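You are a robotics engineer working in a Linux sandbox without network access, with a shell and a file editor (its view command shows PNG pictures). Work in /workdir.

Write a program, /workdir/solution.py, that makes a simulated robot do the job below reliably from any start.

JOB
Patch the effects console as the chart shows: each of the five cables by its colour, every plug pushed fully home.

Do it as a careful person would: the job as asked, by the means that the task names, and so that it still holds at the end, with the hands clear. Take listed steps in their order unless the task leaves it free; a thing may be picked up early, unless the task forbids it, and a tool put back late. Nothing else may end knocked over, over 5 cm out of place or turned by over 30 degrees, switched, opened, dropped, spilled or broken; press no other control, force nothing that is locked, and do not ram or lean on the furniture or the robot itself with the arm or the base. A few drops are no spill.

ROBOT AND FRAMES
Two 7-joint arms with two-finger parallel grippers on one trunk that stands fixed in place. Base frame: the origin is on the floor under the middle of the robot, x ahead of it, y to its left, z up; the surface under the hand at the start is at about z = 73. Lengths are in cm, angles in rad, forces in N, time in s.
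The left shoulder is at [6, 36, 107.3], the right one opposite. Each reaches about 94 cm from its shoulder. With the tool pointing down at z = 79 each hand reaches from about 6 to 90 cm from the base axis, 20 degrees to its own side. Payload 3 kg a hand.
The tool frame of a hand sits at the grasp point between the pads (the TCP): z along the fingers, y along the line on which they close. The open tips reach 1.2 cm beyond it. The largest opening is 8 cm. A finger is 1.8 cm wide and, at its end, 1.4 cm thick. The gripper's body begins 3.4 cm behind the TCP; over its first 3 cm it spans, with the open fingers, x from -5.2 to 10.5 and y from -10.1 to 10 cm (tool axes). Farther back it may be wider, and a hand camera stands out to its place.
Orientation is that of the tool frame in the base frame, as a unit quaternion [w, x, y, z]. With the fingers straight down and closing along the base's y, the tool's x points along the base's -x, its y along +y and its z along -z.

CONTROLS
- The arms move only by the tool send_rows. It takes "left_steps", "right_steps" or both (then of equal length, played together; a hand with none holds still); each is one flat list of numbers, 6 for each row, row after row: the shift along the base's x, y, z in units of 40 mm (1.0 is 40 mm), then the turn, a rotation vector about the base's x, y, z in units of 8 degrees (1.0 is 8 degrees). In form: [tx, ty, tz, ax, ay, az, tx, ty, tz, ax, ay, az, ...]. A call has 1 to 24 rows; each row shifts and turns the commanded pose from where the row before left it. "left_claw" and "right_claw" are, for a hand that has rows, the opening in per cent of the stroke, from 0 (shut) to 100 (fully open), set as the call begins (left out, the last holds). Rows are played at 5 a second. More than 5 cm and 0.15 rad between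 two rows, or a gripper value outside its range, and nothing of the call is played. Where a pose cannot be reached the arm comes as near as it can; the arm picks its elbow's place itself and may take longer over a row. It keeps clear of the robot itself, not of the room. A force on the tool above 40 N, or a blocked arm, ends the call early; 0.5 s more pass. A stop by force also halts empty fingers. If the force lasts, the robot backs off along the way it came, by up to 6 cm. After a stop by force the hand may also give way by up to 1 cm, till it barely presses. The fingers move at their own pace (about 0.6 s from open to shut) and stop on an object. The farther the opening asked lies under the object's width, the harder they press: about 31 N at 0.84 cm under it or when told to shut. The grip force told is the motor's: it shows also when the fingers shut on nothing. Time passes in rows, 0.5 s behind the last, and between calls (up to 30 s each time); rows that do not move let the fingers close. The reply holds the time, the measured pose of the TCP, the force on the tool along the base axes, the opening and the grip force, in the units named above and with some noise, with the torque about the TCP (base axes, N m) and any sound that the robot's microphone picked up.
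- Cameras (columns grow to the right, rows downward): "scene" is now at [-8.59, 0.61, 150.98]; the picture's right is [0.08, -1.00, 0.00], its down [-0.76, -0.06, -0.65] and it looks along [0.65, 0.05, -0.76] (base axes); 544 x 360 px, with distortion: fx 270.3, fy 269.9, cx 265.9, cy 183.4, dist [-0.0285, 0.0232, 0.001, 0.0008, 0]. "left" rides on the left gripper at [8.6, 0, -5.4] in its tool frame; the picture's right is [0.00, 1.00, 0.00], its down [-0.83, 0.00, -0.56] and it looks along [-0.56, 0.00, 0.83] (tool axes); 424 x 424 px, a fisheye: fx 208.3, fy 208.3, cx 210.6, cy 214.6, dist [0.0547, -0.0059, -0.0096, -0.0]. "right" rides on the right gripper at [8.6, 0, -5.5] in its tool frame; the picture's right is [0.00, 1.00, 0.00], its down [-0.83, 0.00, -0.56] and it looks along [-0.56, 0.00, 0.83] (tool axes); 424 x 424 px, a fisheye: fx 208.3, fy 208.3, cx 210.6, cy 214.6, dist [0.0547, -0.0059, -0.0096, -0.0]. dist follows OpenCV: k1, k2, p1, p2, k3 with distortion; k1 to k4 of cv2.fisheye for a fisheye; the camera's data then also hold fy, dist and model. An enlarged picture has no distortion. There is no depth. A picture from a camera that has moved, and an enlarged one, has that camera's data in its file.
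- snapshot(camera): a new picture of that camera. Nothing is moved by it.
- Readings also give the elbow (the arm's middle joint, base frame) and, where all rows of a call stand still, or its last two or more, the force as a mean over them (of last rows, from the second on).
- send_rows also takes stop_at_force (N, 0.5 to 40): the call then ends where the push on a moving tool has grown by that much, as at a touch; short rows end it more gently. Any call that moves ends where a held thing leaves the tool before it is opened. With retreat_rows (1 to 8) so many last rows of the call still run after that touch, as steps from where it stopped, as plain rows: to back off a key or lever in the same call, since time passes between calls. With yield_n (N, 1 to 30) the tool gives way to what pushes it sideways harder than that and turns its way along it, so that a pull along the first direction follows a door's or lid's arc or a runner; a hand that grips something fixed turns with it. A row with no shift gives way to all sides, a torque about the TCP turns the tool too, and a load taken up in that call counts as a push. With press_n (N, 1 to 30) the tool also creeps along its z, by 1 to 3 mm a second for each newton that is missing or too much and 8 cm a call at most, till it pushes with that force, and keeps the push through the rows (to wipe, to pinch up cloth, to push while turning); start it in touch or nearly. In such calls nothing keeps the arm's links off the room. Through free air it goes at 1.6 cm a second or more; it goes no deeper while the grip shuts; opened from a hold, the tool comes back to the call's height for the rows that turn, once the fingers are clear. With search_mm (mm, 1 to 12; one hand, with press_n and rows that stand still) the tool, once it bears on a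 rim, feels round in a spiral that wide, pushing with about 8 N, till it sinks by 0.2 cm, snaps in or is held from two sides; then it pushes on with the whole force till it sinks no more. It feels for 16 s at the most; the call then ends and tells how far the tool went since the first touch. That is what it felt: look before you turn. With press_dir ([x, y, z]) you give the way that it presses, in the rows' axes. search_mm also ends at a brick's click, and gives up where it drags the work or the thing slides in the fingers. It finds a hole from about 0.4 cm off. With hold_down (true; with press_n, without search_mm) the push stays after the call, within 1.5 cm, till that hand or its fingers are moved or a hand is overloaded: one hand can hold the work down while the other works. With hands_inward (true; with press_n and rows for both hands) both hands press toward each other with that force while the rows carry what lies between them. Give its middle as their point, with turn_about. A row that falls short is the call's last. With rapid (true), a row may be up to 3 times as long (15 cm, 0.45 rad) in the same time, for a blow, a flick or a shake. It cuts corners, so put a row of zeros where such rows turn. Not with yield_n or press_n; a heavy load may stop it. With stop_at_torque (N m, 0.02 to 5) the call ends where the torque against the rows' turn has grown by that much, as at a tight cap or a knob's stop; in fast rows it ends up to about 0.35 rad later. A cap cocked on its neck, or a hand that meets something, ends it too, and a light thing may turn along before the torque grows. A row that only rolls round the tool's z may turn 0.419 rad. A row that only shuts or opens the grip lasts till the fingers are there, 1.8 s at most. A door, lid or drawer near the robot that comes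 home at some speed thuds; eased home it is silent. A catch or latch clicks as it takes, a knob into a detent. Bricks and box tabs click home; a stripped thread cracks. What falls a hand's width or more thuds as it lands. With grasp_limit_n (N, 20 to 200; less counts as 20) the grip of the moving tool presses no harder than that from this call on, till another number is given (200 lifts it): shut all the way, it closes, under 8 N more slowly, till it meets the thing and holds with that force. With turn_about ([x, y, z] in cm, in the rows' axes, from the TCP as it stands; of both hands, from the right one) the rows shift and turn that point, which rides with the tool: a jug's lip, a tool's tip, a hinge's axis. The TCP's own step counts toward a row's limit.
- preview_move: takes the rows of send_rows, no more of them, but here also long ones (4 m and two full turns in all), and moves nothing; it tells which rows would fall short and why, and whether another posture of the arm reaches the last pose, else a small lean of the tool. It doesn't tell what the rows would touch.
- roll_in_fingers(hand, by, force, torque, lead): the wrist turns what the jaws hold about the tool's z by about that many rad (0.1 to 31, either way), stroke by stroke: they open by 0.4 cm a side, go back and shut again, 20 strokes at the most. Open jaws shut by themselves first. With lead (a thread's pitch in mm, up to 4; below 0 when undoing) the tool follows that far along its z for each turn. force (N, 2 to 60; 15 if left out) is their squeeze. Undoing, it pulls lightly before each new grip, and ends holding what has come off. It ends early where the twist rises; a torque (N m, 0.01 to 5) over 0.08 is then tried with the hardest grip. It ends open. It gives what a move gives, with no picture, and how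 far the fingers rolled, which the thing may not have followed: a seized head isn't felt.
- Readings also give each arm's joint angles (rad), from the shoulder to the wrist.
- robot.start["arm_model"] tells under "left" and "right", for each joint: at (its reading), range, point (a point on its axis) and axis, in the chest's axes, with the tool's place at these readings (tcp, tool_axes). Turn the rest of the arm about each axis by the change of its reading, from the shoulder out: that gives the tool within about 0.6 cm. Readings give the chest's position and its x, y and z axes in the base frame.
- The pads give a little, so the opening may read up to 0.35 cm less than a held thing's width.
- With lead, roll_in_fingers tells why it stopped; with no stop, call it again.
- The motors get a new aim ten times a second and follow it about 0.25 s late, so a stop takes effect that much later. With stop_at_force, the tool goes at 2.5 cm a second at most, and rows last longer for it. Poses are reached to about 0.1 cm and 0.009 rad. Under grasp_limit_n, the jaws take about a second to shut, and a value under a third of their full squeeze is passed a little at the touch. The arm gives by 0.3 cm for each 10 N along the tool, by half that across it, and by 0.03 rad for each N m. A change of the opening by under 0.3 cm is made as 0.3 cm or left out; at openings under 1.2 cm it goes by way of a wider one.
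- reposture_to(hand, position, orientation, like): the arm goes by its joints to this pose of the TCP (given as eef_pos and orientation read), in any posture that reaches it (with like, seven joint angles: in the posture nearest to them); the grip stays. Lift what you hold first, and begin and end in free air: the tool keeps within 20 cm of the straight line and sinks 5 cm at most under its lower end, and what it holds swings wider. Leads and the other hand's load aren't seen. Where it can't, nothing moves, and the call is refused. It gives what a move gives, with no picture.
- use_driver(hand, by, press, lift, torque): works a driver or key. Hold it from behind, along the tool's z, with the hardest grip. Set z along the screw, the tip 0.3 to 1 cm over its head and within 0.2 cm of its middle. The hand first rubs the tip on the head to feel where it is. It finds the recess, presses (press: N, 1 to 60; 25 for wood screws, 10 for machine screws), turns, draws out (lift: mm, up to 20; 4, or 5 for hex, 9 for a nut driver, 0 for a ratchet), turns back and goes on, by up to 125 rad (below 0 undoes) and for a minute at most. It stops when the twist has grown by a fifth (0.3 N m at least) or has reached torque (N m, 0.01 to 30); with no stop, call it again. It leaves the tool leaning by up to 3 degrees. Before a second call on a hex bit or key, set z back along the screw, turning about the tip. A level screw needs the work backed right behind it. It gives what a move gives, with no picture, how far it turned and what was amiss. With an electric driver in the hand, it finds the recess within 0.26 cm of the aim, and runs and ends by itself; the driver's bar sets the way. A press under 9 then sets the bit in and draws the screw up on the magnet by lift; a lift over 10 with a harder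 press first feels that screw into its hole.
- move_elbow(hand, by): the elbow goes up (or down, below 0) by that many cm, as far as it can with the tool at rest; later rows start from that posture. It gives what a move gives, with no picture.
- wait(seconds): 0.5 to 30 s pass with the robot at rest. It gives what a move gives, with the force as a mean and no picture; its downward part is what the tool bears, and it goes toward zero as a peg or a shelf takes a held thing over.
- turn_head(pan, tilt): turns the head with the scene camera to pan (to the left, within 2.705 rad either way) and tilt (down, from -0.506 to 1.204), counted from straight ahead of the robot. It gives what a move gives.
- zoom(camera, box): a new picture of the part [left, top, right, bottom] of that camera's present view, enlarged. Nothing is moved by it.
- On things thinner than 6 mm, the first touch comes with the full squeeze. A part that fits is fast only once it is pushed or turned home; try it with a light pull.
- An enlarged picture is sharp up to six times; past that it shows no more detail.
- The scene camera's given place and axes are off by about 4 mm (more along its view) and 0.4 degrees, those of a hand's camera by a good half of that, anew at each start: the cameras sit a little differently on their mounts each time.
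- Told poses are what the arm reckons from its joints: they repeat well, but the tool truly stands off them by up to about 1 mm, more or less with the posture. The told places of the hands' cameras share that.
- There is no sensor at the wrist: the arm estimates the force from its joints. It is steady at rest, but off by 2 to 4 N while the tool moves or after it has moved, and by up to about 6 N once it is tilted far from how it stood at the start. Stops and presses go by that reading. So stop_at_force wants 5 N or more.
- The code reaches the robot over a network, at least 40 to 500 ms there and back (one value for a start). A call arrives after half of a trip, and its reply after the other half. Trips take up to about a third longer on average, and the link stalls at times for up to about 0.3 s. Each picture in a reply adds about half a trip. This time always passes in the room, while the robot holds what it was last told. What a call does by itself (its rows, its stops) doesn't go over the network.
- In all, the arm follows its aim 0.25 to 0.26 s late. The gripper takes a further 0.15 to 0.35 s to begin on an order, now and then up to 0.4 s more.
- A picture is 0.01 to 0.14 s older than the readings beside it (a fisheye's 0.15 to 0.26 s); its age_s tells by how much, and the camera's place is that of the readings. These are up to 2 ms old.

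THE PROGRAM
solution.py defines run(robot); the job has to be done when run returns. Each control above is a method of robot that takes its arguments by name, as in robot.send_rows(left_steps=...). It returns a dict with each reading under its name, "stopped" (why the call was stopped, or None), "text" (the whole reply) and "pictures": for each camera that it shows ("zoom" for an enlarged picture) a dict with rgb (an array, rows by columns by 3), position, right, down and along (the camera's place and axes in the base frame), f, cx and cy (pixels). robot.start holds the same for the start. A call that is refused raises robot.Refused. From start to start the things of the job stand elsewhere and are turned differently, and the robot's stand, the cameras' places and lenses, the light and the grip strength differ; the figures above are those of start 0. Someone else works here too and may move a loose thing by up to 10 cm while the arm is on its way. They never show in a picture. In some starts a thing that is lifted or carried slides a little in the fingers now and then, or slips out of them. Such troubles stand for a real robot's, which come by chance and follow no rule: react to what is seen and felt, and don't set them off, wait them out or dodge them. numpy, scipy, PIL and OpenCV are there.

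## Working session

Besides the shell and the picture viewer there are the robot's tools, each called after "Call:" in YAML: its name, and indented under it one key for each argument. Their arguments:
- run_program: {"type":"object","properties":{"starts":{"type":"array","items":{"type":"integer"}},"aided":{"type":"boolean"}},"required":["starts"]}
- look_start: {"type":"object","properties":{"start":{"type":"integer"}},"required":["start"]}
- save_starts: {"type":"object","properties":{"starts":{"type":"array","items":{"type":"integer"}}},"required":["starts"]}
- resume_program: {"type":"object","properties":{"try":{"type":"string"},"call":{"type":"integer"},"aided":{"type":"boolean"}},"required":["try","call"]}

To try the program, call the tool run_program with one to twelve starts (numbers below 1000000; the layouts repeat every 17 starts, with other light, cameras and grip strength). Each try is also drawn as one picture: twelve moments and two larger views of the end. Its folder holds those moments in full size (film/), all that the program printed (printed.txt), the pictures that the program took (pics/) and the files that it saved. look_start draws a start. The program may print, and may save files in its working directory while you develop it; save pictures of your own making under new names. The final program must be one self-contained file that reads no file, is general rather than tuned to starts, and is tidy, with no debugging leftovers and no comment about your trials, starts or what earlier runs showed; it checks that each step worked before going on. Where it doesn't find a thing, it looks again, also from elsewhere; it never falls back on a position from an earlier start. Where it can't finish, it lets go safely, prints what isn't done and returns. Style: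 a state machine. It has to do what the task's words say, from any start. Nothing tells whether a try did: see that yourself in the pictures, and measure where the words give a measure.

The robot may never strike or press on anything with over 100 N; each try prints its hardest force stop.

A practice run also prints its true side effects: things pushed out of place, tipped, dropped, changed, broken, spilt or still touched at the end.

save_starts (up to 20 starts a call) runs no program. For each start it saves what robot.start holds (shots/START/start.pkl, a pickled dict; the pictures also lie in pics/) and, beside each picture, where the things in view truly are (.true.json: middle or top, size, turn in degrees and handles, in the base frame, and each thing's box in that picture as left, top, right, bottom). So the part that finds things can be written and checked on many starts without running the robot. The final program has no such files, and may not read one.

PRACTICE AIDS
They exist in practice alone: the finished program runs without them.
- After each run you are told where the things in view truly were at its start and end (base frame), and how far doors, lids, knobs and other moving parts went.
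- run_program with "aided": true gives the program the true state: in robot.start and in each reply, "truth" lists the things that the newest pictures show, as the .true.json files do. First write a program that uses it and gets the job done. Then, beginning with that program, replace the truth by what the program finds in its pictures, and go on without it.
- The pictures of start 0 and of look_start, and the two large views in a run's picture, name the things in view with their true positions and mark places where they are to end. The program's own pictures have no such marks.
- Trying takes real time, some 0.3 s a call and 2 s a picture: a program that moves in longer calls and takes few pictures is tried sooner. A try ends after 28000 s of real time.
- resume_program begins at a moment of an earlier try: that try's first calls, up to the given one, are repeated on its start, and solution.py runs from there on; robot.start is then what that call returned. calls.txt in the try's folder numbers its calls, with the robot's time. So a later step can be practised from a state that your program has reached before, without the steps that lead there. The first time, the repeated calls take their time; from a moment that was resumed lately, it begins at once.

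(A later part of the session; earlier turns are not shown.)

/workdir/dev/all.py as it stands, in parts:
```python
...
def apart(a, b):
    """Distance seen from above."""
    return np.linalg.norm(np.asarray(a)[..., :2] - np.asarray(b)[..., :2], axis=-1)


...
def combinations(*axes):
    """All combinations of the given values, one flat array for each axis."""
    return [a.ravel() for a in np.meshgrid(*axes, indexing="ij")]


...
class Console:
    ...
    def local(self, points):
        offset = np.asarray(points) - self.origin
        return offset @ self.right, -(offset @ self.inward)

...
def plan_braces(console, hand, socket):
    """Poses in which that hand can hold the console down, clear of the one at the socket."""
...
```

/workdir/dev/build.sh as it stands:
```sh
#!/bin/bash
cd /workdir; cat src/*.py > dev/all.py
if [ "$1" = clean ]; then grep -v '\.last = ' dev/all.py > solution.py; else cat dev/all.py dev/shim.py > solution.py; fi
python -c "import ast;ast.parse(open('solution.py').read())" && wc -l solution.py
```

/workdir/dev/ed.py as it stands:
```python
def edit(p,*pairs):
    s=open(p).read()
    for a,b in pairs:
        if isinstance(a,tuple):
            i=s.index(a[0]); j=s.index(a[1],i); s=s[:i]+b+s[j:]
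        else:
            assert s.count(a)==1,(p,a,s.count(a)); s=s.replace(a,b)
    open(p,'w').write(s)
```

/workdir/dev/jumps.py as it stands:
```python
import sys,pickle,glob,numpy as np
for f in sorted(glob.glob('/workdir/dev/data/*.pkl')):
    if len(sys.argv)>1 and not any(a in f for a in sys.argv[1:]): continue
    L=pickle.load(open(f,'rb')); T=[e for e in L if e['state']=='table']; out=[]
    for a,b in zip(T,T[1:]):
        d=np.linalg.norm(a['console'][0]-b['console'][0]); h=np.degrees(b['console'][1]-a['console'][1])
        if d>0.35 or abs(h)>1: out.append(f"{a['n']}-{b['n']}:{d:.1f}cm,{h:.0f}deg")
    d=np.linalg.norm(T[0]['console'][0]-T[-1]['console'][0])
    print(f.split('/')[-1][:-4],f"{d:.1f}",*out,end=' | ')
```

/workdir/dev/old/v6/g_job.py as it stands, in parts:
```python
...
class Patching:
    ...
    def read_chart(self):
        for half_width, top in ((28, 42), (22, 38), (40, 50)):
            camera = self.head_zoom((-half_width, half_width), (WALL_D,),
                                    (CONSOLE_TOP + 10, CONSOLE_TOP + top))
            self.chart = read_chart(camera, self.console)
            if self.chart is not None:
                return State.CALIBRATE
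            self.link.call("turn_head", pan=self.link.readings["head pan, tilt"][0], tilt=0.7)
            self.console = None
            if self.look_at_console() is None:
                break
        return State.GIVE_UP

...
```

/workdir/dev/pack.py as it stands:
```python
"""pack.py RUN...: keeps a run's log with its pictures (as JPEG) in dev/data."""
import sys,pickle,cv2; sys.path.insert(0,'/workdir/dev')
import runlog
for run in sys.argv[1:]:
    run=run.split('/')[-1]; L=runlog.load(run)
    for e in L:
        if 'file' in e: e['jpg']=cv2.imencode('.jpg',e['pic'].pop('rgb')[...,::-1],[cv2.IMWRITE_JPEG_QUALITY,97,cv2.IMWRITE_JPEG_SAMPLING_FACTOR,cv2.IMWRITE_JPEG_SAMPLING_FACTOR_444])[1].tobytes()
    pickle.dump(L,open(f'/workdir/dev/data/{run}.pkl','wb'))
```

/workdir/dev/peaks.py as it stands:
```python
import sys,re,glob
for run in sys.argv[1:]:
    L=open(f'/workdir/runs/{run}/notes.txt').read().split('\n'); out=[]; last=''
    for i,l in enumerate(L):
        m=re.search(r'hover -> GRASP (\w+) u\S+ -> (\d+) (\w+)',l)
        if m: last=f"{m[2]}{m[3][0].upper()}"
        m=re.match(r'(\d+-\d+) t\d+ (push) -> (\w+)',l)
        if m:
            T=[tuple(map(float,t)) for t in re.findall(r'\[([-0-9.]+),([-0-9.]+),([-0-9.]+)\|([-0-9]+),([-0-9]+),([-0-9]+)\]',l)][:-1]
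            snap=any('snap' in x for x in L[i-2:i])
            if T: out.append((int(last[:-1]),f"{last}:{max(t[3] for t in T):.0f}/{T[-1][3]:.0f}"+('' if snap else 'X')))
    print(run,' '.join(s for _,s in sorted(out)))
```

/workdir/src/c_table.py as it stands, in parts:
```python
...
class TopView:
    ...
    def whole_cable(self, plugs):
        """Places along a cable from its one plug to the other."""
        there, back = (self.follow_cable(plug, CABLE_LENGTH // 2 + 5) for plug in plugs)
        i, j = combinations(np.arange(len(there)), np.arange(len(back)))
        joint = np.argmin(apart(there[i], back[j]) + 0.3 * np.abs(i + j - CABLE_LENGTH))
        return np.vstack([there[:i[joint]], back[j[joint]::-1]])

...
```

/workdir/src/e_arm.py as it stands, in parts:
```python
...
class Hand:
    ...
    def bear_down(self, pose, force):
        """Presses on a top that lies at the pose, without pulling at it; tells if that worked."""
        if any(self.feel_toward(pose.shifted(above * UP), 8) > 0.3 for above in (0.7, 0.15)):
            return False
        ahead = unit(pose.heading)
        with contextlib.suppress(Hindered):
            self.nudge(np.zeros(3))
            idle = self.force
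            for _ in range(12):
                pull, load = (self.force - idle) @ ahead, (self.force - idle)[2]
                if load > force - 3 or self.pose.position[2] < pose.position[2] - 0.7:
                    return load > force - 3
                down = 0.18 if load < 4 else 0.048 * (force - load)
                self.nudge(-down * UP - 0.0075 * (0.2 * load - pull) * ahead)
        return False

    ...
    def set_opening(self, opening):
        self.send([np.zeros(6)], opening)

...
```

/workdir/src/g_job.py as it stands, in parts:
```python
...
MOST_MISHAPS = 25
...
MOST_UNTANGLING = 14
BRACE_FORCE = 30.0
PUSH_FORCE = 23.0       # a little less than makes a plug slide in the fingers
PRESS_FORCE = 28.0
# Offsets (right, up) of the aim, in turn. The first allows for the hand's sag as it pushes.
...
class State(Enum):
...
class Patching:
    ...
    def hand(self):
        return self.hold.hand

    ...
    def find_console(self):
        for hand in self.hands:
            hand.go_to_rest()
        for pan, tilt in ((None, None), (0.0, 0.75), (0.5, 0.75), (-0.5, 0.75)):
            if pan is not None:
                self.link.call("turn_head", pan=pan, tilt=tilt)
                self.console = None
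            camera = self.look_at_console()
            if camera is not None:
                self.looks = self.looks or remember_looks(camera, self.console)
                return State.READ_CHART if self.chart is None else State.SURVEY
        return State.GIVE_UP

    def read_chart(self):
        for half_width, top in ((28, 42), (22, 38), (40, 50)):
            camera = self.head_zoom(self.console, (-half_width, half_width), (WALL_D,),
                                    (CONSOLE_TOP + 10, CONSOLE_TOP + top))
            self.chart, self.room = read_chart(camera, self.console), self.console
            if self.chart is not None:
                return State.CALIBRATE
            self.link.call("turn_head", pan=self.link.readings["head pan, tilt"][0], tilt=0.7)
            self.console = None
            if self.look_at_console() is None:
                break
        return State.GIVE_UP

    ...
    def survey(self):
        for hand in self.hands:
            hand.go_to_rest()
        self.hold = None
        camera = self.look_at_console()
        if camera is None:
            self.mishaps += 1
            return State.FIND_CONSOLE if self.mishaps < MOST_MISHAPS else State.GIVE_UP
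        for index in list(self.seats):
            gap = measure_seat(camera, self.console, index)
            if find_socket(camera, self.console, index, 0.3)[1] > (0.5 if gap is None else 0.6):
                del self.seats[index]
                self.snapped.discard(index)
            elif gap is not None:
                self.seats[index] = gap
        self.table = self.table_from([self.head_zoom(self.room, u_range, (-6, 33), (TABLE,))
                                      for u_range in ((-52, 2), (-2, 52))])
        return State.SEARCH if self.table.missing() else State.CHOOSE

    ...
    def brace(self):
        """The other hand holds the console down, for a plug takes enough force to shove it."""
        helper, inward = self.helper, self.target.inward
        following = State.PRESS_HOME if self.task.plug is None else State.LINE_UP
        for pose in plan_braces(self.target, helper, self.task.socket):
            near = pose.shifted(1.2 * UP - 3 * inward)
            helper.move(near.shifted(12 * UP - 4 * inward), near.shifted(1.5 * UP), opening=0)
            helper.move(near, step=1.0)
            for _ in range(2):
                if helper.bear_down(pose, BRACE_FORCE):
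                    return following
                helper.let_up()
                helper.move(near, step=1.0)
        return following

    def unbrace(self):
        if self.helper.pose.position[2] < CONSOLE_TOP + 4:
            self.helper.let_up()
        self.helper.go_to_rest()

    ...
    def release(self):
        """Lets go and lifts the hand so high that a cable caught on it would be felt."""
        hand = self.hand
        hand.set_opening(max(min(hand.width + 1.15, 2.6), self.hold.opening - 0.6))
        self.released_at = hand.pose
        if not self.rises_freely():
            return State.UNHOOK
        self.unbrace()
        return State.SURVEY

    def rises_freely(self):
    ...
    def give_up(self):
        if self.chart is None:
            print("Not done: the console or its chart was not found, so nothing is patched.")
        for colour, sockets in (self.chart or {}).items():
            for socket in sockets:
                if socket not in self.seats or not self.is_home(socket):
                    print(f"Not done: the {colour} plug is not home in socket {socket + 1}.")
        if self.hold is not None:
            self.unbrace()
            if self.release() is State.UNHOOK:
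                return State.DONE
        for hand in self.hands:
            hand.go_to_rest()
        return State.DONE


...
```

View /workdir/runs/048_start5/film.png

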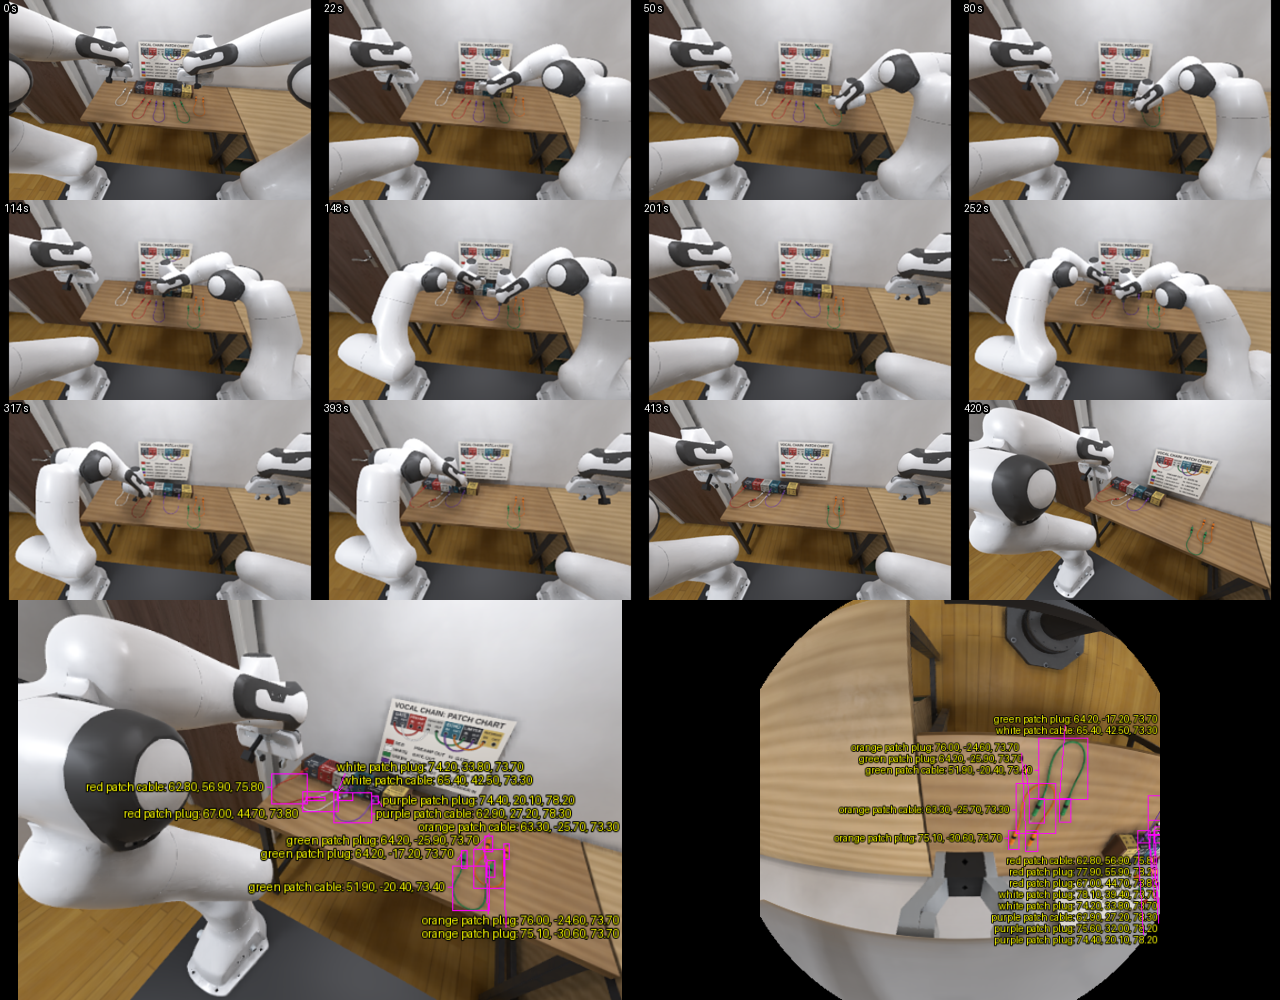

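```bash
cd /workdir; awk '/^1[6-9][0-9]-/{f=1} f' runs/048_start5/notes.txt | cut -c1-520 | head -14; bash dev/build.sh
```

```text
160-163 t317 grasp -> CHECK_GRIP width 1.24
164-164 t317 check_grip -> CARRY 
165-167 t321 carry -> BRACE target [0.07, -0.01, 0.27, 0.05] (np.int64(5), 5)
168-179 t343 brace -> LINE_UP helper [6.08, -5.06] [-6.2, -5.6, 28.4] <81.99|1,-1> <81.79|0,-1> <81.69|1,-0> <81.60|0,2> <81.60|-1,4> <81.60|-6,22> <81.60|-5,25> <81.60|-6,28>
      held 181 red [-0.35, -0.05, 0.23] pitch 0.0 yaw 0.0 | hex [-0.01, 0.07, 0.37]
180-181 t346 line_up -> ENTER 
182-188 t356 enter -> PUSH  [-2.77,-0.02,0.04|-0,-0,0] [-2.53,-0.04,0.07|0,-0,0] [-2.23,0.03,0.02|-0,1,-0] [-2.01,-0.03,0.03|1,-0,-2] [-1.74,-0.05,0.02|-0,-0,1]
      heard 203 snap
189-206 t382 push -> RELEASE helper [6.07, -5.06] [-3.4, -4.8, 27.8] [-1.59,-0.06,0.04|2,1,1] [-1.47,-0.02,0.04|6,-0,1] [-1.21,-0.03,0.06|6,1,1] [-0.99,-0.04,0.05|6,-0,1] [-0.93,-0.03,0.04|7,-1,2] [-0.89,-0.04,0.05|10,-2,1] [-0.82,-0.03,0.04|13,-0,1] [-0.76,-0.03,0.08|15,1,-1] [-0.70,-0.04,0.06|19,-0,2] [-0.57,-0.05,0.05|16,0,-0]* [-0.37,-0.03,0.04|14,-0,-1]* [-0.37,-0.03,0.05|17,-0,0] [-0.13,-0.05,0.05|13,-0,-0]* [-0.12,-0.05,0.06|17,-1,1] [0.16,-0.06,0.05|13,1,-1]* [0.16,-0.06,0.06|2,1,-6] [0.16,-0.06,0.05|5,1,-3
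      stop 209 stopped in row 3 (right hand): the force on the tool passed its limit at 106 N (the readings are from after th [0.3, 0.6, 0.1] [0.9, 0.4, -2.8]
207-209 t388 release -> UNHOOK 
210-214 t406 unhook -> SURVEY 
215-218 t408 survey -> FIND_CONSOLE con [77.84, 34.4] -4.0 seats 0:0.00 6:0.01 9:0.10 | r(-16,8,-16,0.82) r(-10,10,-15,0.83) o(29,-1,-6,0.78) o(35,0,-6,0.79) g(22,12,-0,0.79) g(31,11,-8,0.78) w(-36,-3,-8,0.84) w(-30,-2,-8,0.84)
219-221 t408 find_console -> SURVEY 
1895 solution.py
```

```bash
cd /workdir/dev; python - <<'E'
from ed import edit
edit('../src/c_table.py',
('i, j = combinations(np.arange(len(there)), np.arange(len(back)))','i, j = combinations(np.arange(1, len(there)), np.arange(len(back)))'))
edit('../src/g_job.py',
('''BRACE_FORCE = 30.0
''','''BRACE_FORCE = 30.0
BRACE_MOMENT = 125.0    # N cm: a hand that bears down far from the console's middle rocks it
'''),
('''            self.chart, self.room = read_chart(camera, self.console), self.console
''','''            self.chart = read_chart(camera, self.console)
'''),
('''            return State.FIND_CONSOLE if self.mishaps < MOST_MISHAPS else State.GIVE_UP
        for index''','''            return State.FIND_CONSOLE if self.mishaps < MOST_MISHAPS else State.GIVE_UP
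        self.room = self.room or self.console
        for index'''),
('''        """The other hand holds the console down, for a plug takes enough force to shove it."""
        helper, inward = self.helper, self.target.inward
        following = State.PRESS_HOME if self.task.plug is None else State.LINE_UP
        for pose in plan_braces(self.target, helper, self.task.socket):
''','''        """The other hand holds the console down, for a plug takes enough force to shove it.

        For a socket near the middle a light hold will do, unless that has proved too little.
        """
        helper, inward = self.helper, self.target.inward
        following = State.PRESS_HOME if self.task.plug is None else State.LINE_UP
        firmly = self.task.plug is None or apart(self.console.origin, self.room.origin) > 1.2
        for pose in plan_braces(self.target, helper, self.task.socket):
            lever = 0 if firmly else abs(self.target.local(pose.position)[0])
            force = BRACE_MOMENT / max(lever, BRACE_MOMENT / BRACE_FORCE)
'''),
('helper.bear_down(pose, BRACE_FORCE)','helper.bear_down(pose, force)'),
('''        hand = self.hand
        hand.set_opening(max(min(hand.width + 1.15, 2.6), self.hold.opening - 0.6))
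        self.released_at = hand.pose
        if not self.rises_freely():
            return State.UNHOOK
        self.unbrace()
        return State.SURVEY
''','''        hand = self.hand
        self.unbrace()
        hand.set_opening(max(min(hand.width + 1.15, 2.6), self.hold.opening - 0.6))
        self.released_at = hand.pose
        return State.SURVEY if self.rises_freely() else State.UNHOOK
'''),
('''            return State.GIVE_UP
        self.unbrace()
        low =''','''            return State.GIVE_UP
        low ='''),
('''        if self.hold is not None:
            self.unbrace()
            if self.release() is State.UNHOOK:
                return State.DONE
''','''        if self.hold is not None and self.release() is State.UNHOOK:
            return State.DONE
'''))
edit('../src/e_arm.py',
('''                if load > force - 3 or self.pose.position[2] < pose.position[2] - 0.7:
                    return load > force - 3
''','''                if load > 0.85 * force or self.pose.position[2] < pose.position[2] - 0.7:
                    return load > 0.85 * force
'''))
E
cd ..; grep -h "brace -> " runs/046_start{64,107,124}/notes.txt | cut -c1-230 | head -14
```

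```text
91-101 t218 brace -> LINE_UP helper [-8.06, -2.57] [-6.7, 3.4, 31.3] <81.98|1,2> <81.77|1,2> <81.71|1,2> <81.70|0,5> <81.70|-1,9> <81.71|-5,26> <81.71|-7,31>
145-154 t305 brace -> LINE_UP helper [-20.02, -2.59] [-6.9, 2.0, 29.5] <82.01|2,2> <81.78|1,2> <81.69|1,3> <81.69|0,7> <81.69|-10,29> <81.69|-7,30>
235-245 t478 brace -> LINE_UP helper [0.15, -2.04] [-8.1, -7.7, 28.5] <82.01|0,0> <81.80|-0,0> <81.63|0,1> <81.63|-1,4> <81.63|1,6> <81.63|-6,24> <81.63|-8,29>
294-304 t574 brace -> LINE_UP helper [12.12, -1.88] [-7.8, -6.5, 27.5] <81.98|-0,-1> <81.75|0,-2> <81.64|0,-1> <81.63|-1,2> <81.63|-2,6> <81.63|-9,25> <81.63|-8,27>
331-340 t644 brace -> LINE_UP helper [12.14, -2.05] [-7.9, -3.0, 26.1] <82.01|-1,-3> <81.80|-0,-2> <81.63|0,-1> <81.63|-1,2> <81.63|-8,20> <81.63|-8,26>
390-398 t746 brace -> LINE_UP helper [-23.64, -2.53] [-6.3, 4.1, 29.7] <82.02|2,1> <81.87|2,3> <81.87|1,7> <81.87|-4,25> <81.87|-6,30>
442-451 t836 brace -> LINE_UP helper [-12.26, -2.23] [-5.4, 4.3, 28.0] <81.98|2,0> <81.79|2,1> <81.70|3,3> <81.70|1,7> <81.70|-4,24> <81.70|-5,28>
496-506 t934 brace -> LINE_UP helper [16.08, -1.96] [-7.7, -4.6, 25.7] <82.00|-0,-2> <81.80|-1,-2> <81.62|-2,-1> <81.62|-3,2> <81.62|-4,5> <81.62|-8,22> <81.62|-8,26>
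549-558 t1023 brace -> LINE_UP helper [4.25, -1.96] [-9.1, -6.8, 24.9] <82.00|-2,-3> <81.80|-1,-3> <81.63|-1,-2> <81.63|-1,1> <81.63|-10,19> <81.63|-10,25>
600-609 t1116 brace -> LINE_UP helper [-16.12, -2.51] [-8.4, 2.5, 29.4] <82.02|0,1> <81.82|-0,1> <81.67|-1,3> <81.67|-2,5> <81.67|-10,27> <81.67|-9,29>
651-661 t1205 brace -> LINE_UP helper [-3.97, -2.33] [-6.7, 6.6, 30.0] <82.02|2,2> <81.77|2,2> <81.69|1,3> <81.69|1,5> <81.69|-0,8> <81.69|-5,27> <81.69|-7,30>
59-68 t152 brace -> LINE_UP helper [-8.02, -2.48] [-9.5, 5.5, 30.4] <81.99|-0,1> <81.79|-0,2> <81.66|-1,3> <81.66|-1,5> <81.65|-7,24> <81.64|-10,30>
110-120 t245 brace -> LINE_UP helper [-19.94, -2.41] [-7.0, 1.7, 29.2] <82.02|-0,1> <81.88|0,2> <81.67|-0,2> <81.66|-1,5> <81.66|-2,7> <81.65|-8,25> <81.65|-7,29>
162-171 t337 brace -> LINE_UP helper [1.95, -2.28] [-3.1, -4.3, 26.2] <81.90|2,-1> <81.69|2,1> <81.65|2,1> <81.65|1,5> <81.65|-4,21> <81.67|-4,27>
```

```bash
cd /workdir/dev; python - <<'E'
from ed import edit
edit('../src/g_job.py',
('''        self.unbrace()
        hand.set_opening(max(min(hand.width + 1.15, 2.6), self.hold.opening - 0.6))
        self.released_at = hand.pose
''','''        hand.set_opening(max(min(hand.width + 1.15, 2.6), self.hold.opening - 0.6))
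        self.released_at = hand.pose
        self.unbrace()
'''))
edit('../src/e_arm.py',
('down = 0.18 if load < 4 else 0.048 * (force - load)','down = min(0.048 * (force - load), 0.18 if load < 4 else np.inf)'))
E
cd ..; bash dev/build.sh
```

```text
1898 solution.py
```

Call:
run_program:
  starts: [64,149,166,5,107,102,113,108]
  aided: true

```text
start 64: the program ran to its end; ended at 1151 s after 647 calls; force stops 0; side effects: none; picture: runs/049_start64/film.png
truly, at the start (base frame, cm): red patch cable middle [50.3, 20.8, 73.6]; red patch plug middle [63.1, 18.9, 73.7], turned -113.0 degrees; red patch plug middle [60.5, 13.4, 73.7], turned -110.0 degrees; white patch cable middle [51.4, 25.4, 73.3]; white patch plug middle [62.5, 31.6, 73.7], turned -75.0 degrees; white patch plug middle [64.1, 25.8, 73.7], turned -75.0 degrees; green patch cable middle [50.4, -15.2, 73.3]; green patch plug middle [60.1, -7.1, 73.7], turned -65.0 degrees; green patch plug middle [62.9, -12.4, 73.7], turned -64.0 degrees; purple patch cable middle [51.2, -3.3, 73.3]; purple patch plug middle [59.4, 6.4, 73.7], turned -54.0 degrees; purple patch plug middle [63.0, 1.6, 73.7], turned -54.0 degrees; orange patch cable middle [51.8, -18.3, 73.7]; orange patch plug middle [65.6, -18.9, 73.7], turned -104.0 degrees; orange patch plug middle [61.7, -24.8, 73.7], turned -104.0 degrees; effects console middle [76.8, 3.9, 76.7], turned -92.0 degrees
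truly, at the end (base frame, cm): red patch cable middle [58.9, 20.7, 75.5]; red patch plug middle [71.3, 26.1, 77.0], turned -92.0 degrees; red patch plug middle [70.7, 14.1, 77.0], turned -93.0 degrees; white patch cable middle [58.7, 16.6, 75.7]; white patch plug middle [71.1, 22.1, 77.0], turned -92.0 degrees; white patch plug middle [70.6, 10.1, 77.0], turned -93.0 degrees; green patch cable middle [58.0, 0.7, 75.5]; green patch plug middle [70.4, 6.1, 77.0], turned -92.0 degrees; green patch plug middle [69.8, -5.8, 77.0], turned -93.0 degrees; purple patch cable middle [57.8, -3.4, 75.3]; purple patch plug middle [70.1, 2.1, 77.0], turned -92.0 degrees; purple patch plug middle [69.7, -9.8, 77.0], turned -93.0 degrees; orange patch cable middle [57.6, -7.3, 75.7]; orange patch plug middle [70.0, -1.9, 77.0], turned -92.0 degrees; orange patch plug middle [69.4, -13.8, 77.0], turned -92.0 degrees
All five cables are patched.
picks 16 mishaps 0 failures 0 snapped 10 t 1150.1

start 149: the program ran to its end; ended at 1197 s after 643 calls; force stops 0; side effects: none; picture: runs/049_start149/film.png
truly, at the start (base frame, cm): red patch cable middle [50.3, 20.8, 73.6]; red patch plug middle [63.1, 18.9, 73.7], turned -113.0 degrees; red patch plug middle [60.5, 13.4, 73.7], turned -110.0 degrees; white patch cable middle [51.4, 25.4, 73.3]; white patch plug middle [62.5, 31.6, 73.7], turned -75.0 degrees; white patch plug middle [64.1, 25.8, 73.7], turned -75.0 degrees; green patch cable middle [50.4, -15.2, 73.3]; green patch plug middle [60.1, -7.1, 73.7], turned -65.0 degrees; green patch plug middle [62.9, -12.4, 73.7], turned -64.0 degrees; purple patch cable middle [51.2, -3.3, 73.3]; purple patch plug middle [59.4, 6.4, 73.7], turned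 -54.0 degrees; purple patch plug middle [63.0, 1.6, 73.7], turned -54.0 degrees; orange patch cable middle [51.8, -18.3, 73.7]; orange patch plug middle [65.6, -18.9, 73.7], turned -104.0 degrees; orange patch plug middle [61.7, -24.8, 73.7], turned -104.0 degrees; effects console middle [76.8, 3.9, 76.7], turned -92.0 degrees
truly, at the end (base frame, cm): red patch cable middle [58.8, 20.7, 75.5]; red patch plug middle [71.2, 26.1, 77.0], turned -92.0 degrees; red patch plug middle [70.7, 14.1, 77.0], turned -93.0 degrees; white patch cable middle [58.6, 16.6, 75.7]; white patch plug middle [71.0, 22.1, 77.0], turned -92.0 degrees; white patch plug middle [70.5, 10.1, 77.0], turned -93.0 degrees; green patch cable middle [58.0, 0.7, 75.6]; green patch plug middle [70.3, 6.1, 77.0], turned -92.0 degrees; green patch plug middle [69.9, -5.8, 77.0], turned -93.0 degrees; purple patch cable middle [57.9, -3.3, 75.3]; purple patch plug middle [70.3, 2.1, 77.0], turned -92.0 degrees; purple patch plug middle [69.7, -9.8, 77.0], turned -93.0 degrees; orange patch cable middle [57.7, -7.3, 75.7]; orange patch plug middle [70.1, -1.9, 77.0], turned -92.0 degrees; orange patch plug middle [69.5, -13.8, 77.0], turned -93.0 degrees
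All five cables are patched.
picks 16 mishaps 0 failures 0 snapped 10 t 1195.9

start 166: the program ran to its end; ended at 1161 s after 644 calls; force stops 0; side effects: none; picture: runs/049_start166/film.png
truly, at the start (base frame, cm): red patch cable middle [50.3, 20.8, 73.6]; red patch plug middle [63.1, 18.9, 73.7], turned -113.0 degrees; red patch plug middle [60.5, 13.3, 73.7], turned -110.0 degrees; white patch cable middle [51.4, 25.4, 73.3]; white patch plug middle [62.5, 31.6, 73.7], turned -75.0 degrees; white patch plug middle [64.1, 25.8, 73.7], turned -75.0 degrees; green patch cable middle [50.4, -15.2, 73.3]; green patch plug middle [60.1, -7.2, 73.7], turned -65.0 degrees; green patch plug middle [62.9, -12.4, 73.7], turned -64.0 degrees; purple patch cable middle [51.2, -3.3, 73.3]; purple patch plug middle [59.4, 6.4, 73.7], turned -54.0 degrees; purple patch plug middle [63.0, 1.5, 73.7], turned -54.0 degrees; orange patch cable middle [51.8, -18.3, 73.7]; orange patch plug middle [65.6, -19.0, 73.7], turned -104.0 degrees; orange patch plug middle [61.7, -24.8, 73.7], turned -104.0 degrees; effects console middle [76.8, 3.8, 76.7], turned -93.0 degrees
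truly, at the end (base frame, cm): red patch cable middle [58.9, 20.7, 75.4]; red patch plug middle [71.2, 26.1, 77.0], turned -92.0 degrees; red patch plug middle [70.8, 14.1, 77.0], turned -93.0 degrees; white patch cable middle [58.7, 16.6, 75.6]; white patch plug middle [71.0, 22.1, 77.0], turned -92.0 degrees; white patch plug middle [70.6, 10.1, 77.0], turned -93.0 degrees; green patch cable middle [58.0, 0.7, 75.5]; green patch plug middle [70.4, 6.1, 77.0], turned -92.0 degrees; green patch plug middle [69.8, -5.9, 77.0], turned -93.0 degrees; purple patch cable middle [57.9, -3.4, 75.3]; purple patch plug middle [70.3, 2.1, 77.0], turned -92.0 degrees; purple patch plug middle [69.7, -9.9, 77.0], turned -93.0 degrees; orange patch cable middle [57.7, -7.3, 75.7]; orange patch plug middle [70.0, -1.9, 77.0], turned -92.0 degrees; orange patch plug middle [69.6, -13.9, 77.0], turned -93.0 degrees
All five cables are patched.
picks 16 mishaps 0 failures 0 snapped 10 t 1160.2

start 5: the program ran to its end; ended at 1222 s after 647 calls; force stops 1, the hardest at 40 N; side effects: none; picture: runs/049_start5/film.png
truly, at the start (base frame, cm): red patch cable middle [56.2, 21.1, 73.3]; red patch plug middle [68.9, 20.1, 73.7], turned -108.0 degrees; red patch plug middle [67.1, 14.4, 73.7], turned -108.0 degrees; white patch cable middle [67.9, 38.5, 73.3]; white patch plug middle [80.6, 39.3, 73.7], turned -100.0 degrees; white patch plug middle [79.5, 33.4, 73.7], turned -100.0 degrees; green patch cable middle [55.8, -12.6, 73.3]; green patch plug middle [66.7, -6.0, 73.7], turned -73.0 degrees; green patch plug middle [68.5, -11.8, 73.7], turned -73.0 degrees; purple patch cable middle [54.7, 5.5, 73.3]; purple patch plug middle [67.0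, 8.9, 73.7], turned -88.0 degrees; purple patch plug middle [67.1, 2.9, 73.7], turned -88.0 degrees; orange patch cable middle [63.3, -25.8, 73.3]; orange patch plug middle [76.0, -24.6, 73.7], turned -99.0 degrees; orange patch plug middle [75.1, -30.6, 73.7], turned -99.0 degrees; effects console middle [80.8, 4.1, 76.7], turned -92.0 degrees
truly, at the end (base frame, cm): red patch cable middle [62.9, 20.9, 75.5]; red patch plug middle [75.1, 26.3, 77.0], turned -92.0 degrees; red patch plug middle [74.8, 14.4, 77.0], turned -93.0 degrees; white patch cable middle [62.7, 16.8, 75.7]; white patch plug middle [75.1, 22.4, 77.0], turned -92.0 degrees; white patch plug middle [74.6, 10.4, 77.0], turned -92.0 degrees; green patch cable middle [62.0, 1.0, 75.5]; green patch plug middle [74.4, 6.4, 77.0], turned -92.0 degrees; green patch plug middle [73.9, -5.6, 77.0], turned -93.0 degrees; purple patch cable middle [62.0, -2.9, 75.1]; purple patch plug middle [74.3, 2.3, 77.0], turned -92.0 degrees; purple patch plug middle [73.8, -9.6, 77.0], turned -92.0 degrees; orange patch cable middle [61.8, -7.1, 75.6]; orange patch plug middle [74.1, -1.6, 77.0], turned -92.0 degrees; orange patch plug middle [73.7, -13.6, 77.0], turned -92.0 degrees
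All five cables are patched.
picks 15 mishaps 0 failures 0 snapped 10 t 1220.6

start 107: the program ran to its end; ended at 1170 s after 622 calls; force stops 0; side effects: none; picture: runs/049_start107/film.png
truly, at the start (base frame, cm): red patch cable middle [56.2, 21.1, 73.3]; red patch plug middle [68.9, 20.1, 73.7], turned -108.0 degrees; red patch plug middle [67.1, 14.4, 73.7], turned -108.0 degrees; white patch cable middle [67.9, 38.5, 73.3]; white patch plug middle [80.6, 39.3, 73.7], turned -100.0 degrees; white patch plug middle [79.5, 33.4, 73.7], turned -100.0 degrees; green patch cable middle [55.8, -12.6, 73.3]; green patch plug middle [66.7, -6.0, 73.7], turned -73.0 degrees; green patch plug middle [68.5, -11.8, 73.7], turned -73.0 degrees; purple patch cable middle [54.7, 5.5, 73.3]; purple patch plug middle [67.0, 8.9, 73.7], turned -88.0 degrees; purple patch plug middle [67.1, 2.9, 73.7], turned -88.0 degrees; orange patch cable middle [63.3, -25.8, 73.3]; orange patch plug middle [76.0, -24.6, 73.7], turned -99.0 degrees; orange patch plug middle [75.1, -30.6, 73.7], turned -99.0 degrees; effects console middle [80.8, 4.1, 76.7], turned -92.0 degrees
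truly, at the end (base frame, cm): red patch cable middle [62.9, 20.9, 75.4]; red patch plug middle [75.2, 26.3, 77.0], turned -92.0 degrees; red patch plug middle [74.7, 14.4, 77.0], turned -93.0 degrees; white patch cable middle [62.6, 16.8, 75.6]; white patch plug middle [75.1, 22.3, 77.0], turned -92.0 degrees; white patch plug middle [74.5, 10.4, 77.0], turned -92.0 degrees; green patch cable middle [62.0, 0.9, 75.6]; green patch plug middle [74.3, 6.4, 77.0], turned -92.0 degrees; green patch plug middle [73.9, -5.6, 77.0], turned -93.0 degrees; purple patch cable middle [61.8, -3.2, 75.3]; purple patch plug middle [74.1, 2.4, 77.0], turned -92.0 degrees; purple patch plug middle [73.7, -9.6, 77.0], turned -92.0 degrees; orange patch cable middle [61.6, -7.1, 75.7]; orange patch plug middle [74.0, -1.6, 77.0], turned -92.0 degrees; orange patch plug middle [73.5, -13.6, 77.0], turned -93.0 degrees
All five cables are patched.
picks 14 mishaps 0 failures 0 snapped 10 t 1168.5

start 102: the program ran to its end; ended at 1485 s after 685 calls; force stops 0; side effects: none; picture: runs/049_start102/film.png
truly, at the start (base frame, cm): red patch cable middle [42.0, 11.3, 73.3]; red patch plug middle [51.1, 20.2, 73.7], turned -59.0 degrees; red patch plug middle [54.2, 15.0, 73.7], turned -59.0 degrees; white patch cable middle [39.7, 29.8, 73.3]; white patch plug middle [51.9, 33.4, 73.7], turned -87.0 degrees; white patch plug middle [52.2, 27.4, 73.7], turned -87.0 degrees; green patch cable middle [43.2, -15.1, 73.5]; green patch plug middle [51.1, -6.0, 73.7], turned -56.0 degrees; green patch plug middle [55.7, -10.3, 73.7], turned -59.0 degrees; purple patch cable middle [47.3, 0.8, 73.3]; purple patch plug middle [57.4, 8.5, 73.7], turned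 -66.0 degrees; purple patch plug middle [59.8, 3.0, 73.7], turned -66.0 degrees; orange patch cable middle [43.8, -18.0, 73.5]; orange patch plug middle [56.7, -19.8, 73.7], turned -113.0 degrees; orange patch plug middle [53.9, -25.3, 73.7], turned -109.0 degrees; effects console middle [74.1, 3.0, 76.7], turned -88.0 degrees
truly, at the end (base frame, cm): red patch cable middle [54.9, 18.4, 75.5]; red patch plug middle [66.8, 24.7, 77.0], turned -88.0 degrees; red patch plug middle [67.2, 12.7, 77.0], turned -88.0 degrees; white patch cable middle [55.0, 14.3, 75.6]; white patch plug middle [67.0, 20.7, 77.0], turned -88.0 degrees; white patch plug middle [67.4, 8.7, 77.0], turned -88.0 degrees; green patch cable middle [55.6, -1.6, 75.5]; green patch plug middle [67.6, 4.7, 77.0], turned -88.0 degrees; green patch plug middle [67.9, -7.2, 77.0], turned -88.0 degrees; purple patch cable middle [55.8, -5.7, 75.3]; purple patch plug middle [67.6, 0.7, 77.0], turned -88.0 degrees; purple patch plug middle [68.1, -11.3, 77.0], turned -88.0 degrees; orange patch cable middle [55.9, -9.7, 75.7]; orange patch plug middle [67.8, -3.3, 77.0], turned -88.0 degrees; orange patch plug middle [68.3, -15.3, 77.0], turned -88.0 degrees
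GRASP: stopped in row 4 (right hand): the held thing left the tool; the commanded pose is now the measured one
All five cables are patched.
picks 18 mishaps 1 failures 1 snapped 10 t 1482.4

start 113: the program ran to its end; ended at 1071 s after 619 calls; force stops 0; side effects: none; picture: runs/049_start113/film.png
truly, at the start (base frame, cm): red patch cable middle [41.0, 12.9, 73.3]; red patch plug middle [53.7, 13.7, 73.7], turned -100.0 degrees; red patch plug middle [52.7, 7.8, 73.7], turned -100.0 degrees; white patch cable middle [54.6, 37.6, 73.3]; white patch plug middle [66.9, 34.4, 73.7], turned -118.0 degrees; white patch plug middle [64.1, 29.1, 73.7], turned -118.0 degrees; green patch cable middle [41.6, -15.1, 73.3]; green patch plug middle [54.0, -11.9, 73.7], turned -89.0 degrees; green patch plug middle [54.0, -17.9, 73.7], turned -89.0 degrees; purple patch cable middle [42.0, 0.2, 73.3]; purple patch plug middle [54.4, 3.1, 73.7], turned -90.0 degrees; purple patch plug middle [54.3, -2.9, 73.7], turned -90.0 degrees; orange patch cable middle [58.6, -38.2, 73.3]; orange patch plug middle [69.0, -30.8, 73.7], turned -68.0 degrees; orange patch plug middle [71.2, -36.4, 73.7], turned -68.0 degrees; effects console middle [76.4, 2.3, 76.7], turned -89.0 degrees
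truly, at the end (base frame, cm): red patch cable middle [57.3, 18.0, 75.5]; red patch plug middle [69.3, 24.2, 77.0], turned -88.0 degrees; red patch plug middle [69.5, 12.2, 77.0], turned -89.0 degrees; white patch cable middle [57.4, 13.8, 75.7]; white patch plug middle [69.4, 20.1, 77.0], turned -88.0 degrees; white patch plug middle [69.7, 8.2, 77.0], turned -89.0 degrees; green patch cable middle [57.8, -2.1, 75.6]; green patch plug middle [69.8, 4.2, 77.0], turned -88.0 degrees; green patch plug middle [70.1, -7.8, 77.0], turned -89.0 degrees; purple patch cable middle [58.0, -6.1, 75.4]; purple patch plug middle [70.0, 0.2, 77.0], turned -88.0 degrees; purple patch plug middle [70.2, -11.8, 77.0], turned -89.0 degrees; orange patch cable middle [58.0, -10.1, 75.7]; orange patch plug middle [70.0, -3.8, 77.0], turned -88.0 degrees; orange patch plug middle [70.2, -15.8, 77.0], turned -88.0 degrees
All five cables are patched.
picks 14 mishaps 0 failures 0 snapped 10 t 1070.1

start 108: the program ran to its end; ended at 1255 s after 667 calls; force stops 0; side effects: none; picture: runs/049_start108/film.png
truly, at the start (base frame, cm): red patch cable middle [49.8, -1.7, 73.3]; red patch plug middle [60.8, 4.7, 73.7], turned -74.0 degrees; red patch plug middle [62.5, -1.1, 73.7], turned -74.0 degrees; white patch cable middle [46.7, 14.1, 73.3]; white patch plug middle [58.6, 18.6, 73.7], turned -83.0 degrees; white patch plug middle [59.3, 12.6, 73.7], turned -83.0 degrees; green patch cable middle [47.5, -29.7, 73.3]; green patch plug middle [57.3, -21.5, 73.7], turned -64.0 degrees; green patch plug middle [59.9, -26.9, 73.7], turned -64.0 degrees; purple patch cable middle [47.4, -13.2, 73.3]; purple patch plug middle [59.9, -10.6, 73.7],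 turned -92.0 degrees; purple patch plug middle [59.7, -16.6, 73.7], turned -92.0 degrees; orange patch cable middle [62.2, -34.4, 73.3]; orange patch plug middle [73.7, -39.9, 73.7], turned -129.0 degrees; orange patch plug middle [69.9, -44.6, 73.7], turned -129.0 degrees; effects console middle [78.4, -5.8, 76.7], turned -96.0 degrees
truly, at the end (base frame, cm): red patch cable middle [61.5, 12.1, 75.5]; red patch plug middle [74.1, 16.8, 77.0], turned -96.0 degrees; red patch plug middle [72.9, 4.9, 77.0], turned -96.0 degrees; white patch cable middle [61.0, 8.0, 75.7]; white patch plug middle [73.6, 12.8, 77.0], turned -96.0 degrees; white patch plug middle [72.5, 0.9, 77.0], turned -96.0 degrees; green patch cable middle [59.4, -7.8, 75.5]; green patch plug middle [72.0, -3.1, 77.0], turned -96.0 degrees; green patch plug middle [70.9, -15.0, 77.0], turned -96.0 degrees; purple patch cable middle [59.0, -11.8, 75.3]; purple patch plug middle [71.6, -7.1, 77.0], turned -96.0 degrees; purple patch plug middle [70.4, -19.0, 77.0], turned -96.0 degrees; orange patch cable middle [58.6, -15.8, 75.7]; orange patch plug middle [71.3, -11.1, 77.0], turned -96.0 degrees; orange patch plug middle [70.1, -23.0, 77.0], turned -96.0 degrees
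All five cables are patched.
picks 17 mishaps 0 failures 0 snapped 10 t 1253.7
```

```bash
cd /workdir; python dev/pack.py runs/049_* >/dev/null; mkdir -p dev/old/v7; cp src/* dev/old/v7/; python dev/jumps.py 049; echo; python dev/peaks.py $(ls runs | grep ^049) | cut -c1-200; grep -B2 -A3 "passed its limit" runs/049_start5/notes.txt | cut -c1-700; grep -h "brace -> " runs/049_start{64,5}/notes.txt | cut -d' ' -f6- | cut -c1-150; grep -c GET_BEHIND runs/049*/notes.txt
```

```text
049_start102 0.0 | 049_start107 0.0 | 049_start108 0.1 | 049_start113 0.0 | 049_start149 0.0 | 049_start166 0.0 | 049_start5 0.1 | 049_start64 0.0 | 
049_start102 0L:17/12 1L:11/10 3L:19/3 4L:20/1 5R:17/13 6R:18/12 7R:17/2 8R:16/14 9R:15/12 10R:17/10
049_start107 0L:18/14 1L:16/12 3L:19/9 4L:15/11 5L:19/3 6R:16/11 7R:16/10 8R:20/1 9R:15/14 10R:18/2
049_start108 0L:19/12 1L:18/-2 3L:18/9 4L:13/3 5R:19/14 6R:20/15 7R:15/8 8R:15/4 9R:19/-1 10R:20/3
049_start113 0L:11/9 1L:15/15 3L:20/4 4L:13/11 5R:16/13 6R:18/15 7R:15/10 8R:17/1 9R:17/14 10R:18/2
049_start149 0L:14/13 1L:17/4 3L:18/-1 4L:12/11 5R:20/2 6R:17/4 7R:16/1 8R:16/12 9R:15/3 10R:12/8
049_start166 0L:12/4 1L:19/14 3L:17/13 4L:10/10 5R:19/11 6R:19/3 7R:19/14 8R:13/3 9R:15/4 10R:15/12
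049_start5 0L:20/3 1L:20/4 3L:19/14 4L:21/0 5R:11/10 6R:17/9 7R:18/9 8R:17/15 9R:18/3 10R:14/12
049_start64 0L:19/14 1L:16/14 3L:16/2 4L:18/13 5R:18/2 6R:16/11 7R:15/12 8R:17/2 9R:12/-0 10R:16/4
69-70 t152 line_up -> ENTER 
71-77 t162 enter -> PUSH  [-2.71,-0.03,0.08|-1,-0,1] [-2.55,0.03,0.09|-0,-1,0] [-2.30,-0.01,0.03|0,-1,1] [-1.99,-0.03,0.05|1,-1,0] [-1.79,-0.04,0.04|2,0,0]
      stop 86 stopped in row 4 (left hand): the force on the tool passed its limit at 40 N (the readings are from after the  [-3.7, -3.1, 4.8] [-2.8, -0.7, -0.6]
      heard 92 snap
78-94 t185 push -> RELEASE helper [-8.14, -2.35] [-0.3, 0.3, 3.8] [-1.68,-0.06,0.02|4,1,1] [-1.45,-0.03,0.07|6,-0,-1] [-1.43,-0.03,0.07|15,3,2] [-1.01,-0.03,0.05|4,-1,-1]* [-0.87,0.02,0.05|8,2,1] [-0.84,0.03,0.06|10,1,1] [-0.82,0.04,0.06|14,0,1] [-0.66,0.03,0.08|16,2,0] [-0.47,0.03,0.07|2,-1,2]* [-0.46,0.05,0.09|5,-1,4] [-0.46,0.04,0.12|10,-0,2] [-0.45,0.01,0.11|11,-0,2] [-0.44,0.01,0.10|14,0,0] [-0.35,0.02,0.09|18,2,2] [-0.03,0.04,0.13|10,-0,-2]* [-0.03,0.04,0.13|3,-1,-4] [-0.04,0.04,0.13|2,-1,-4]
95-99 t202 release -> SURVEY 
helper [-8.19, -2.59] [-1.5, 3.0, 17.0] <82.02|1,1> <81.81|1,2> <81.68|1,3> <81.68|1,6> <81.68|-0,14> <81.68|-2,17>
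helper [-20.11, -2.47] [0.0, 0.8, 7.8] <81.93|2,2> <81.76|2,2> <81.68|1,5> <81.68|-0,8>
helper [0.1, -2.08] [-7.4, -6.0, 25.3] <81.94|0,-4> <81.77|0,-3> <81.63|0,-2> <81.63|-0,1> <81.63|-5,19> <81.63|-8,25>
helper [12.08, -1.95] [0.5, -0.6, 7.3] <81.98|1,-4> <81.83|1,-3> <81.62|0,-2> <81.62|-0,1> <81.62|-2,4> <81.62|0,7>
helper [-23.63, -2.48] [-1.8, -0.4, 7.1] <82.03|1,2> <81.86|-1,3> <81.86|-1,5> <81.86|-2,7>
helper [-12.14, -2.54] [-2.1, 1.6, 12.2] <81.99|2,2> <81.77|2,2> <81.67|2,2> <81.67|1,5> <81.67|-1,9> <81.67|-2,12>
helper [16.11, -2.02] [-1.9, -2.2, 4.9] <81.95|1,-2> <81.75|1,-2> <81.63|-0,-1> <81.63|-1,1> <81.63|-2,5>
helper [4.1, -2.15] [-8.2, -8.6, 26.6] <81.99|0,-2> <81.86|0,-2> <81.64|1,-2> <81.62|0,1> <81.62|-1,3> <81.62|-6,22> <81.62|-8,27>
helper [-16.21, -2.56] [1.3, 1.5, 9.1] <81.93|1,2> <81.84|1,2> <81.67|1,4> <81.67|0,7> <81.67|1,9>
helper [-4.04, -2.34] [-7.3, 5.0, 29.8] <82.02|1,1> <81.77|1,1> <81.68|1,2> <81.67|0,6> <81.67|-8,26> <81.68|-7,30>
helper [-8.2, -2.25] [-5.8, 2.1, 14.7] <81.99|-0,0> <81.79|-0,-0> <81.70|-1,1> <81.70|-1,3> <81.70|-2,7> <81.70|-6,15>
helper [-20.16, -2.28] [-1.4, 0.3, 5.4] <82.04|-1,-0> <81.77|-0,0> <81.69|0,1> <81.69|-0,4> <81.69|-1,5>
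helper [1.99, -2.44] [-6.4, -4.0, 26.8] <81.98|-1,-0> <81.86|-1,-1> <81.63|-1,-0> <81.60|-2,3> <81.60|-2,5> <81.60|-8,22> <81.60|-7,27>
helper [12.14, -2.33] [-1.1, -2.3, 9.2] <81.98|2,0> <81.85|1,1> <81.63|1,1> <81.59|1,4> <81.59|-0,7> <81.59|-1,9>
helper [-23.72, -2.34] [-0.6, 0.1, 4.5] <81.99|-0,-0> <81.88|-0,3> <81.88|-1,5>
helper [-12.18, -2.38] [-1.8, 1.8, 9.3] <81.98|-0,0> <81.85|-0,1> <81.69|1,2> <81.69|0,4> <81.69|-1,8> <81.69|-2,9>
helper [-16.26, -2.27] [-2.7, 2.3, 7.6] <82.04|-1,-1> <81.80|-1,-0> <81.69|-1,2> <81.69|-1,4> <81.69|-3,7>
helper [-4.07, -2.4] [-4.4, 3.7, 27.3] <82.00|0,-0> <81.80|0,-0> <81.69|-1,2> <81.69|-1,4> <81.70|-6,24> <81.70|-4,27>
helper [16.05, -2.38] [-0.3, -1.0, 6.4] <81.98|0,-1> <81.79|1,-1> <81.69|1,-1> <81.62|2,2> <81.62|0,5> <81.62|-0,7>
helper [4.07, -2.45] [-6.0, -6.1, 27.2] <81.96|-1,1> <81.82|-2,1> <81.61|-1,1> <81.58|-2,3> <81.58|-3,6> <81.58|-8,23> <81.59|-6,27>
runs/049_start102/notes.txt:0
runs/049_start107/notes.txt:0
runs/049_start108/notes.txt:0
runs/049_start113/notes.txt:0
runs/049_start149/notes.txt:0
runs/049_start166/notes.txt:0
runs/049_start5/notes.txt:0
runs/049_start64/notes.txt:0
```

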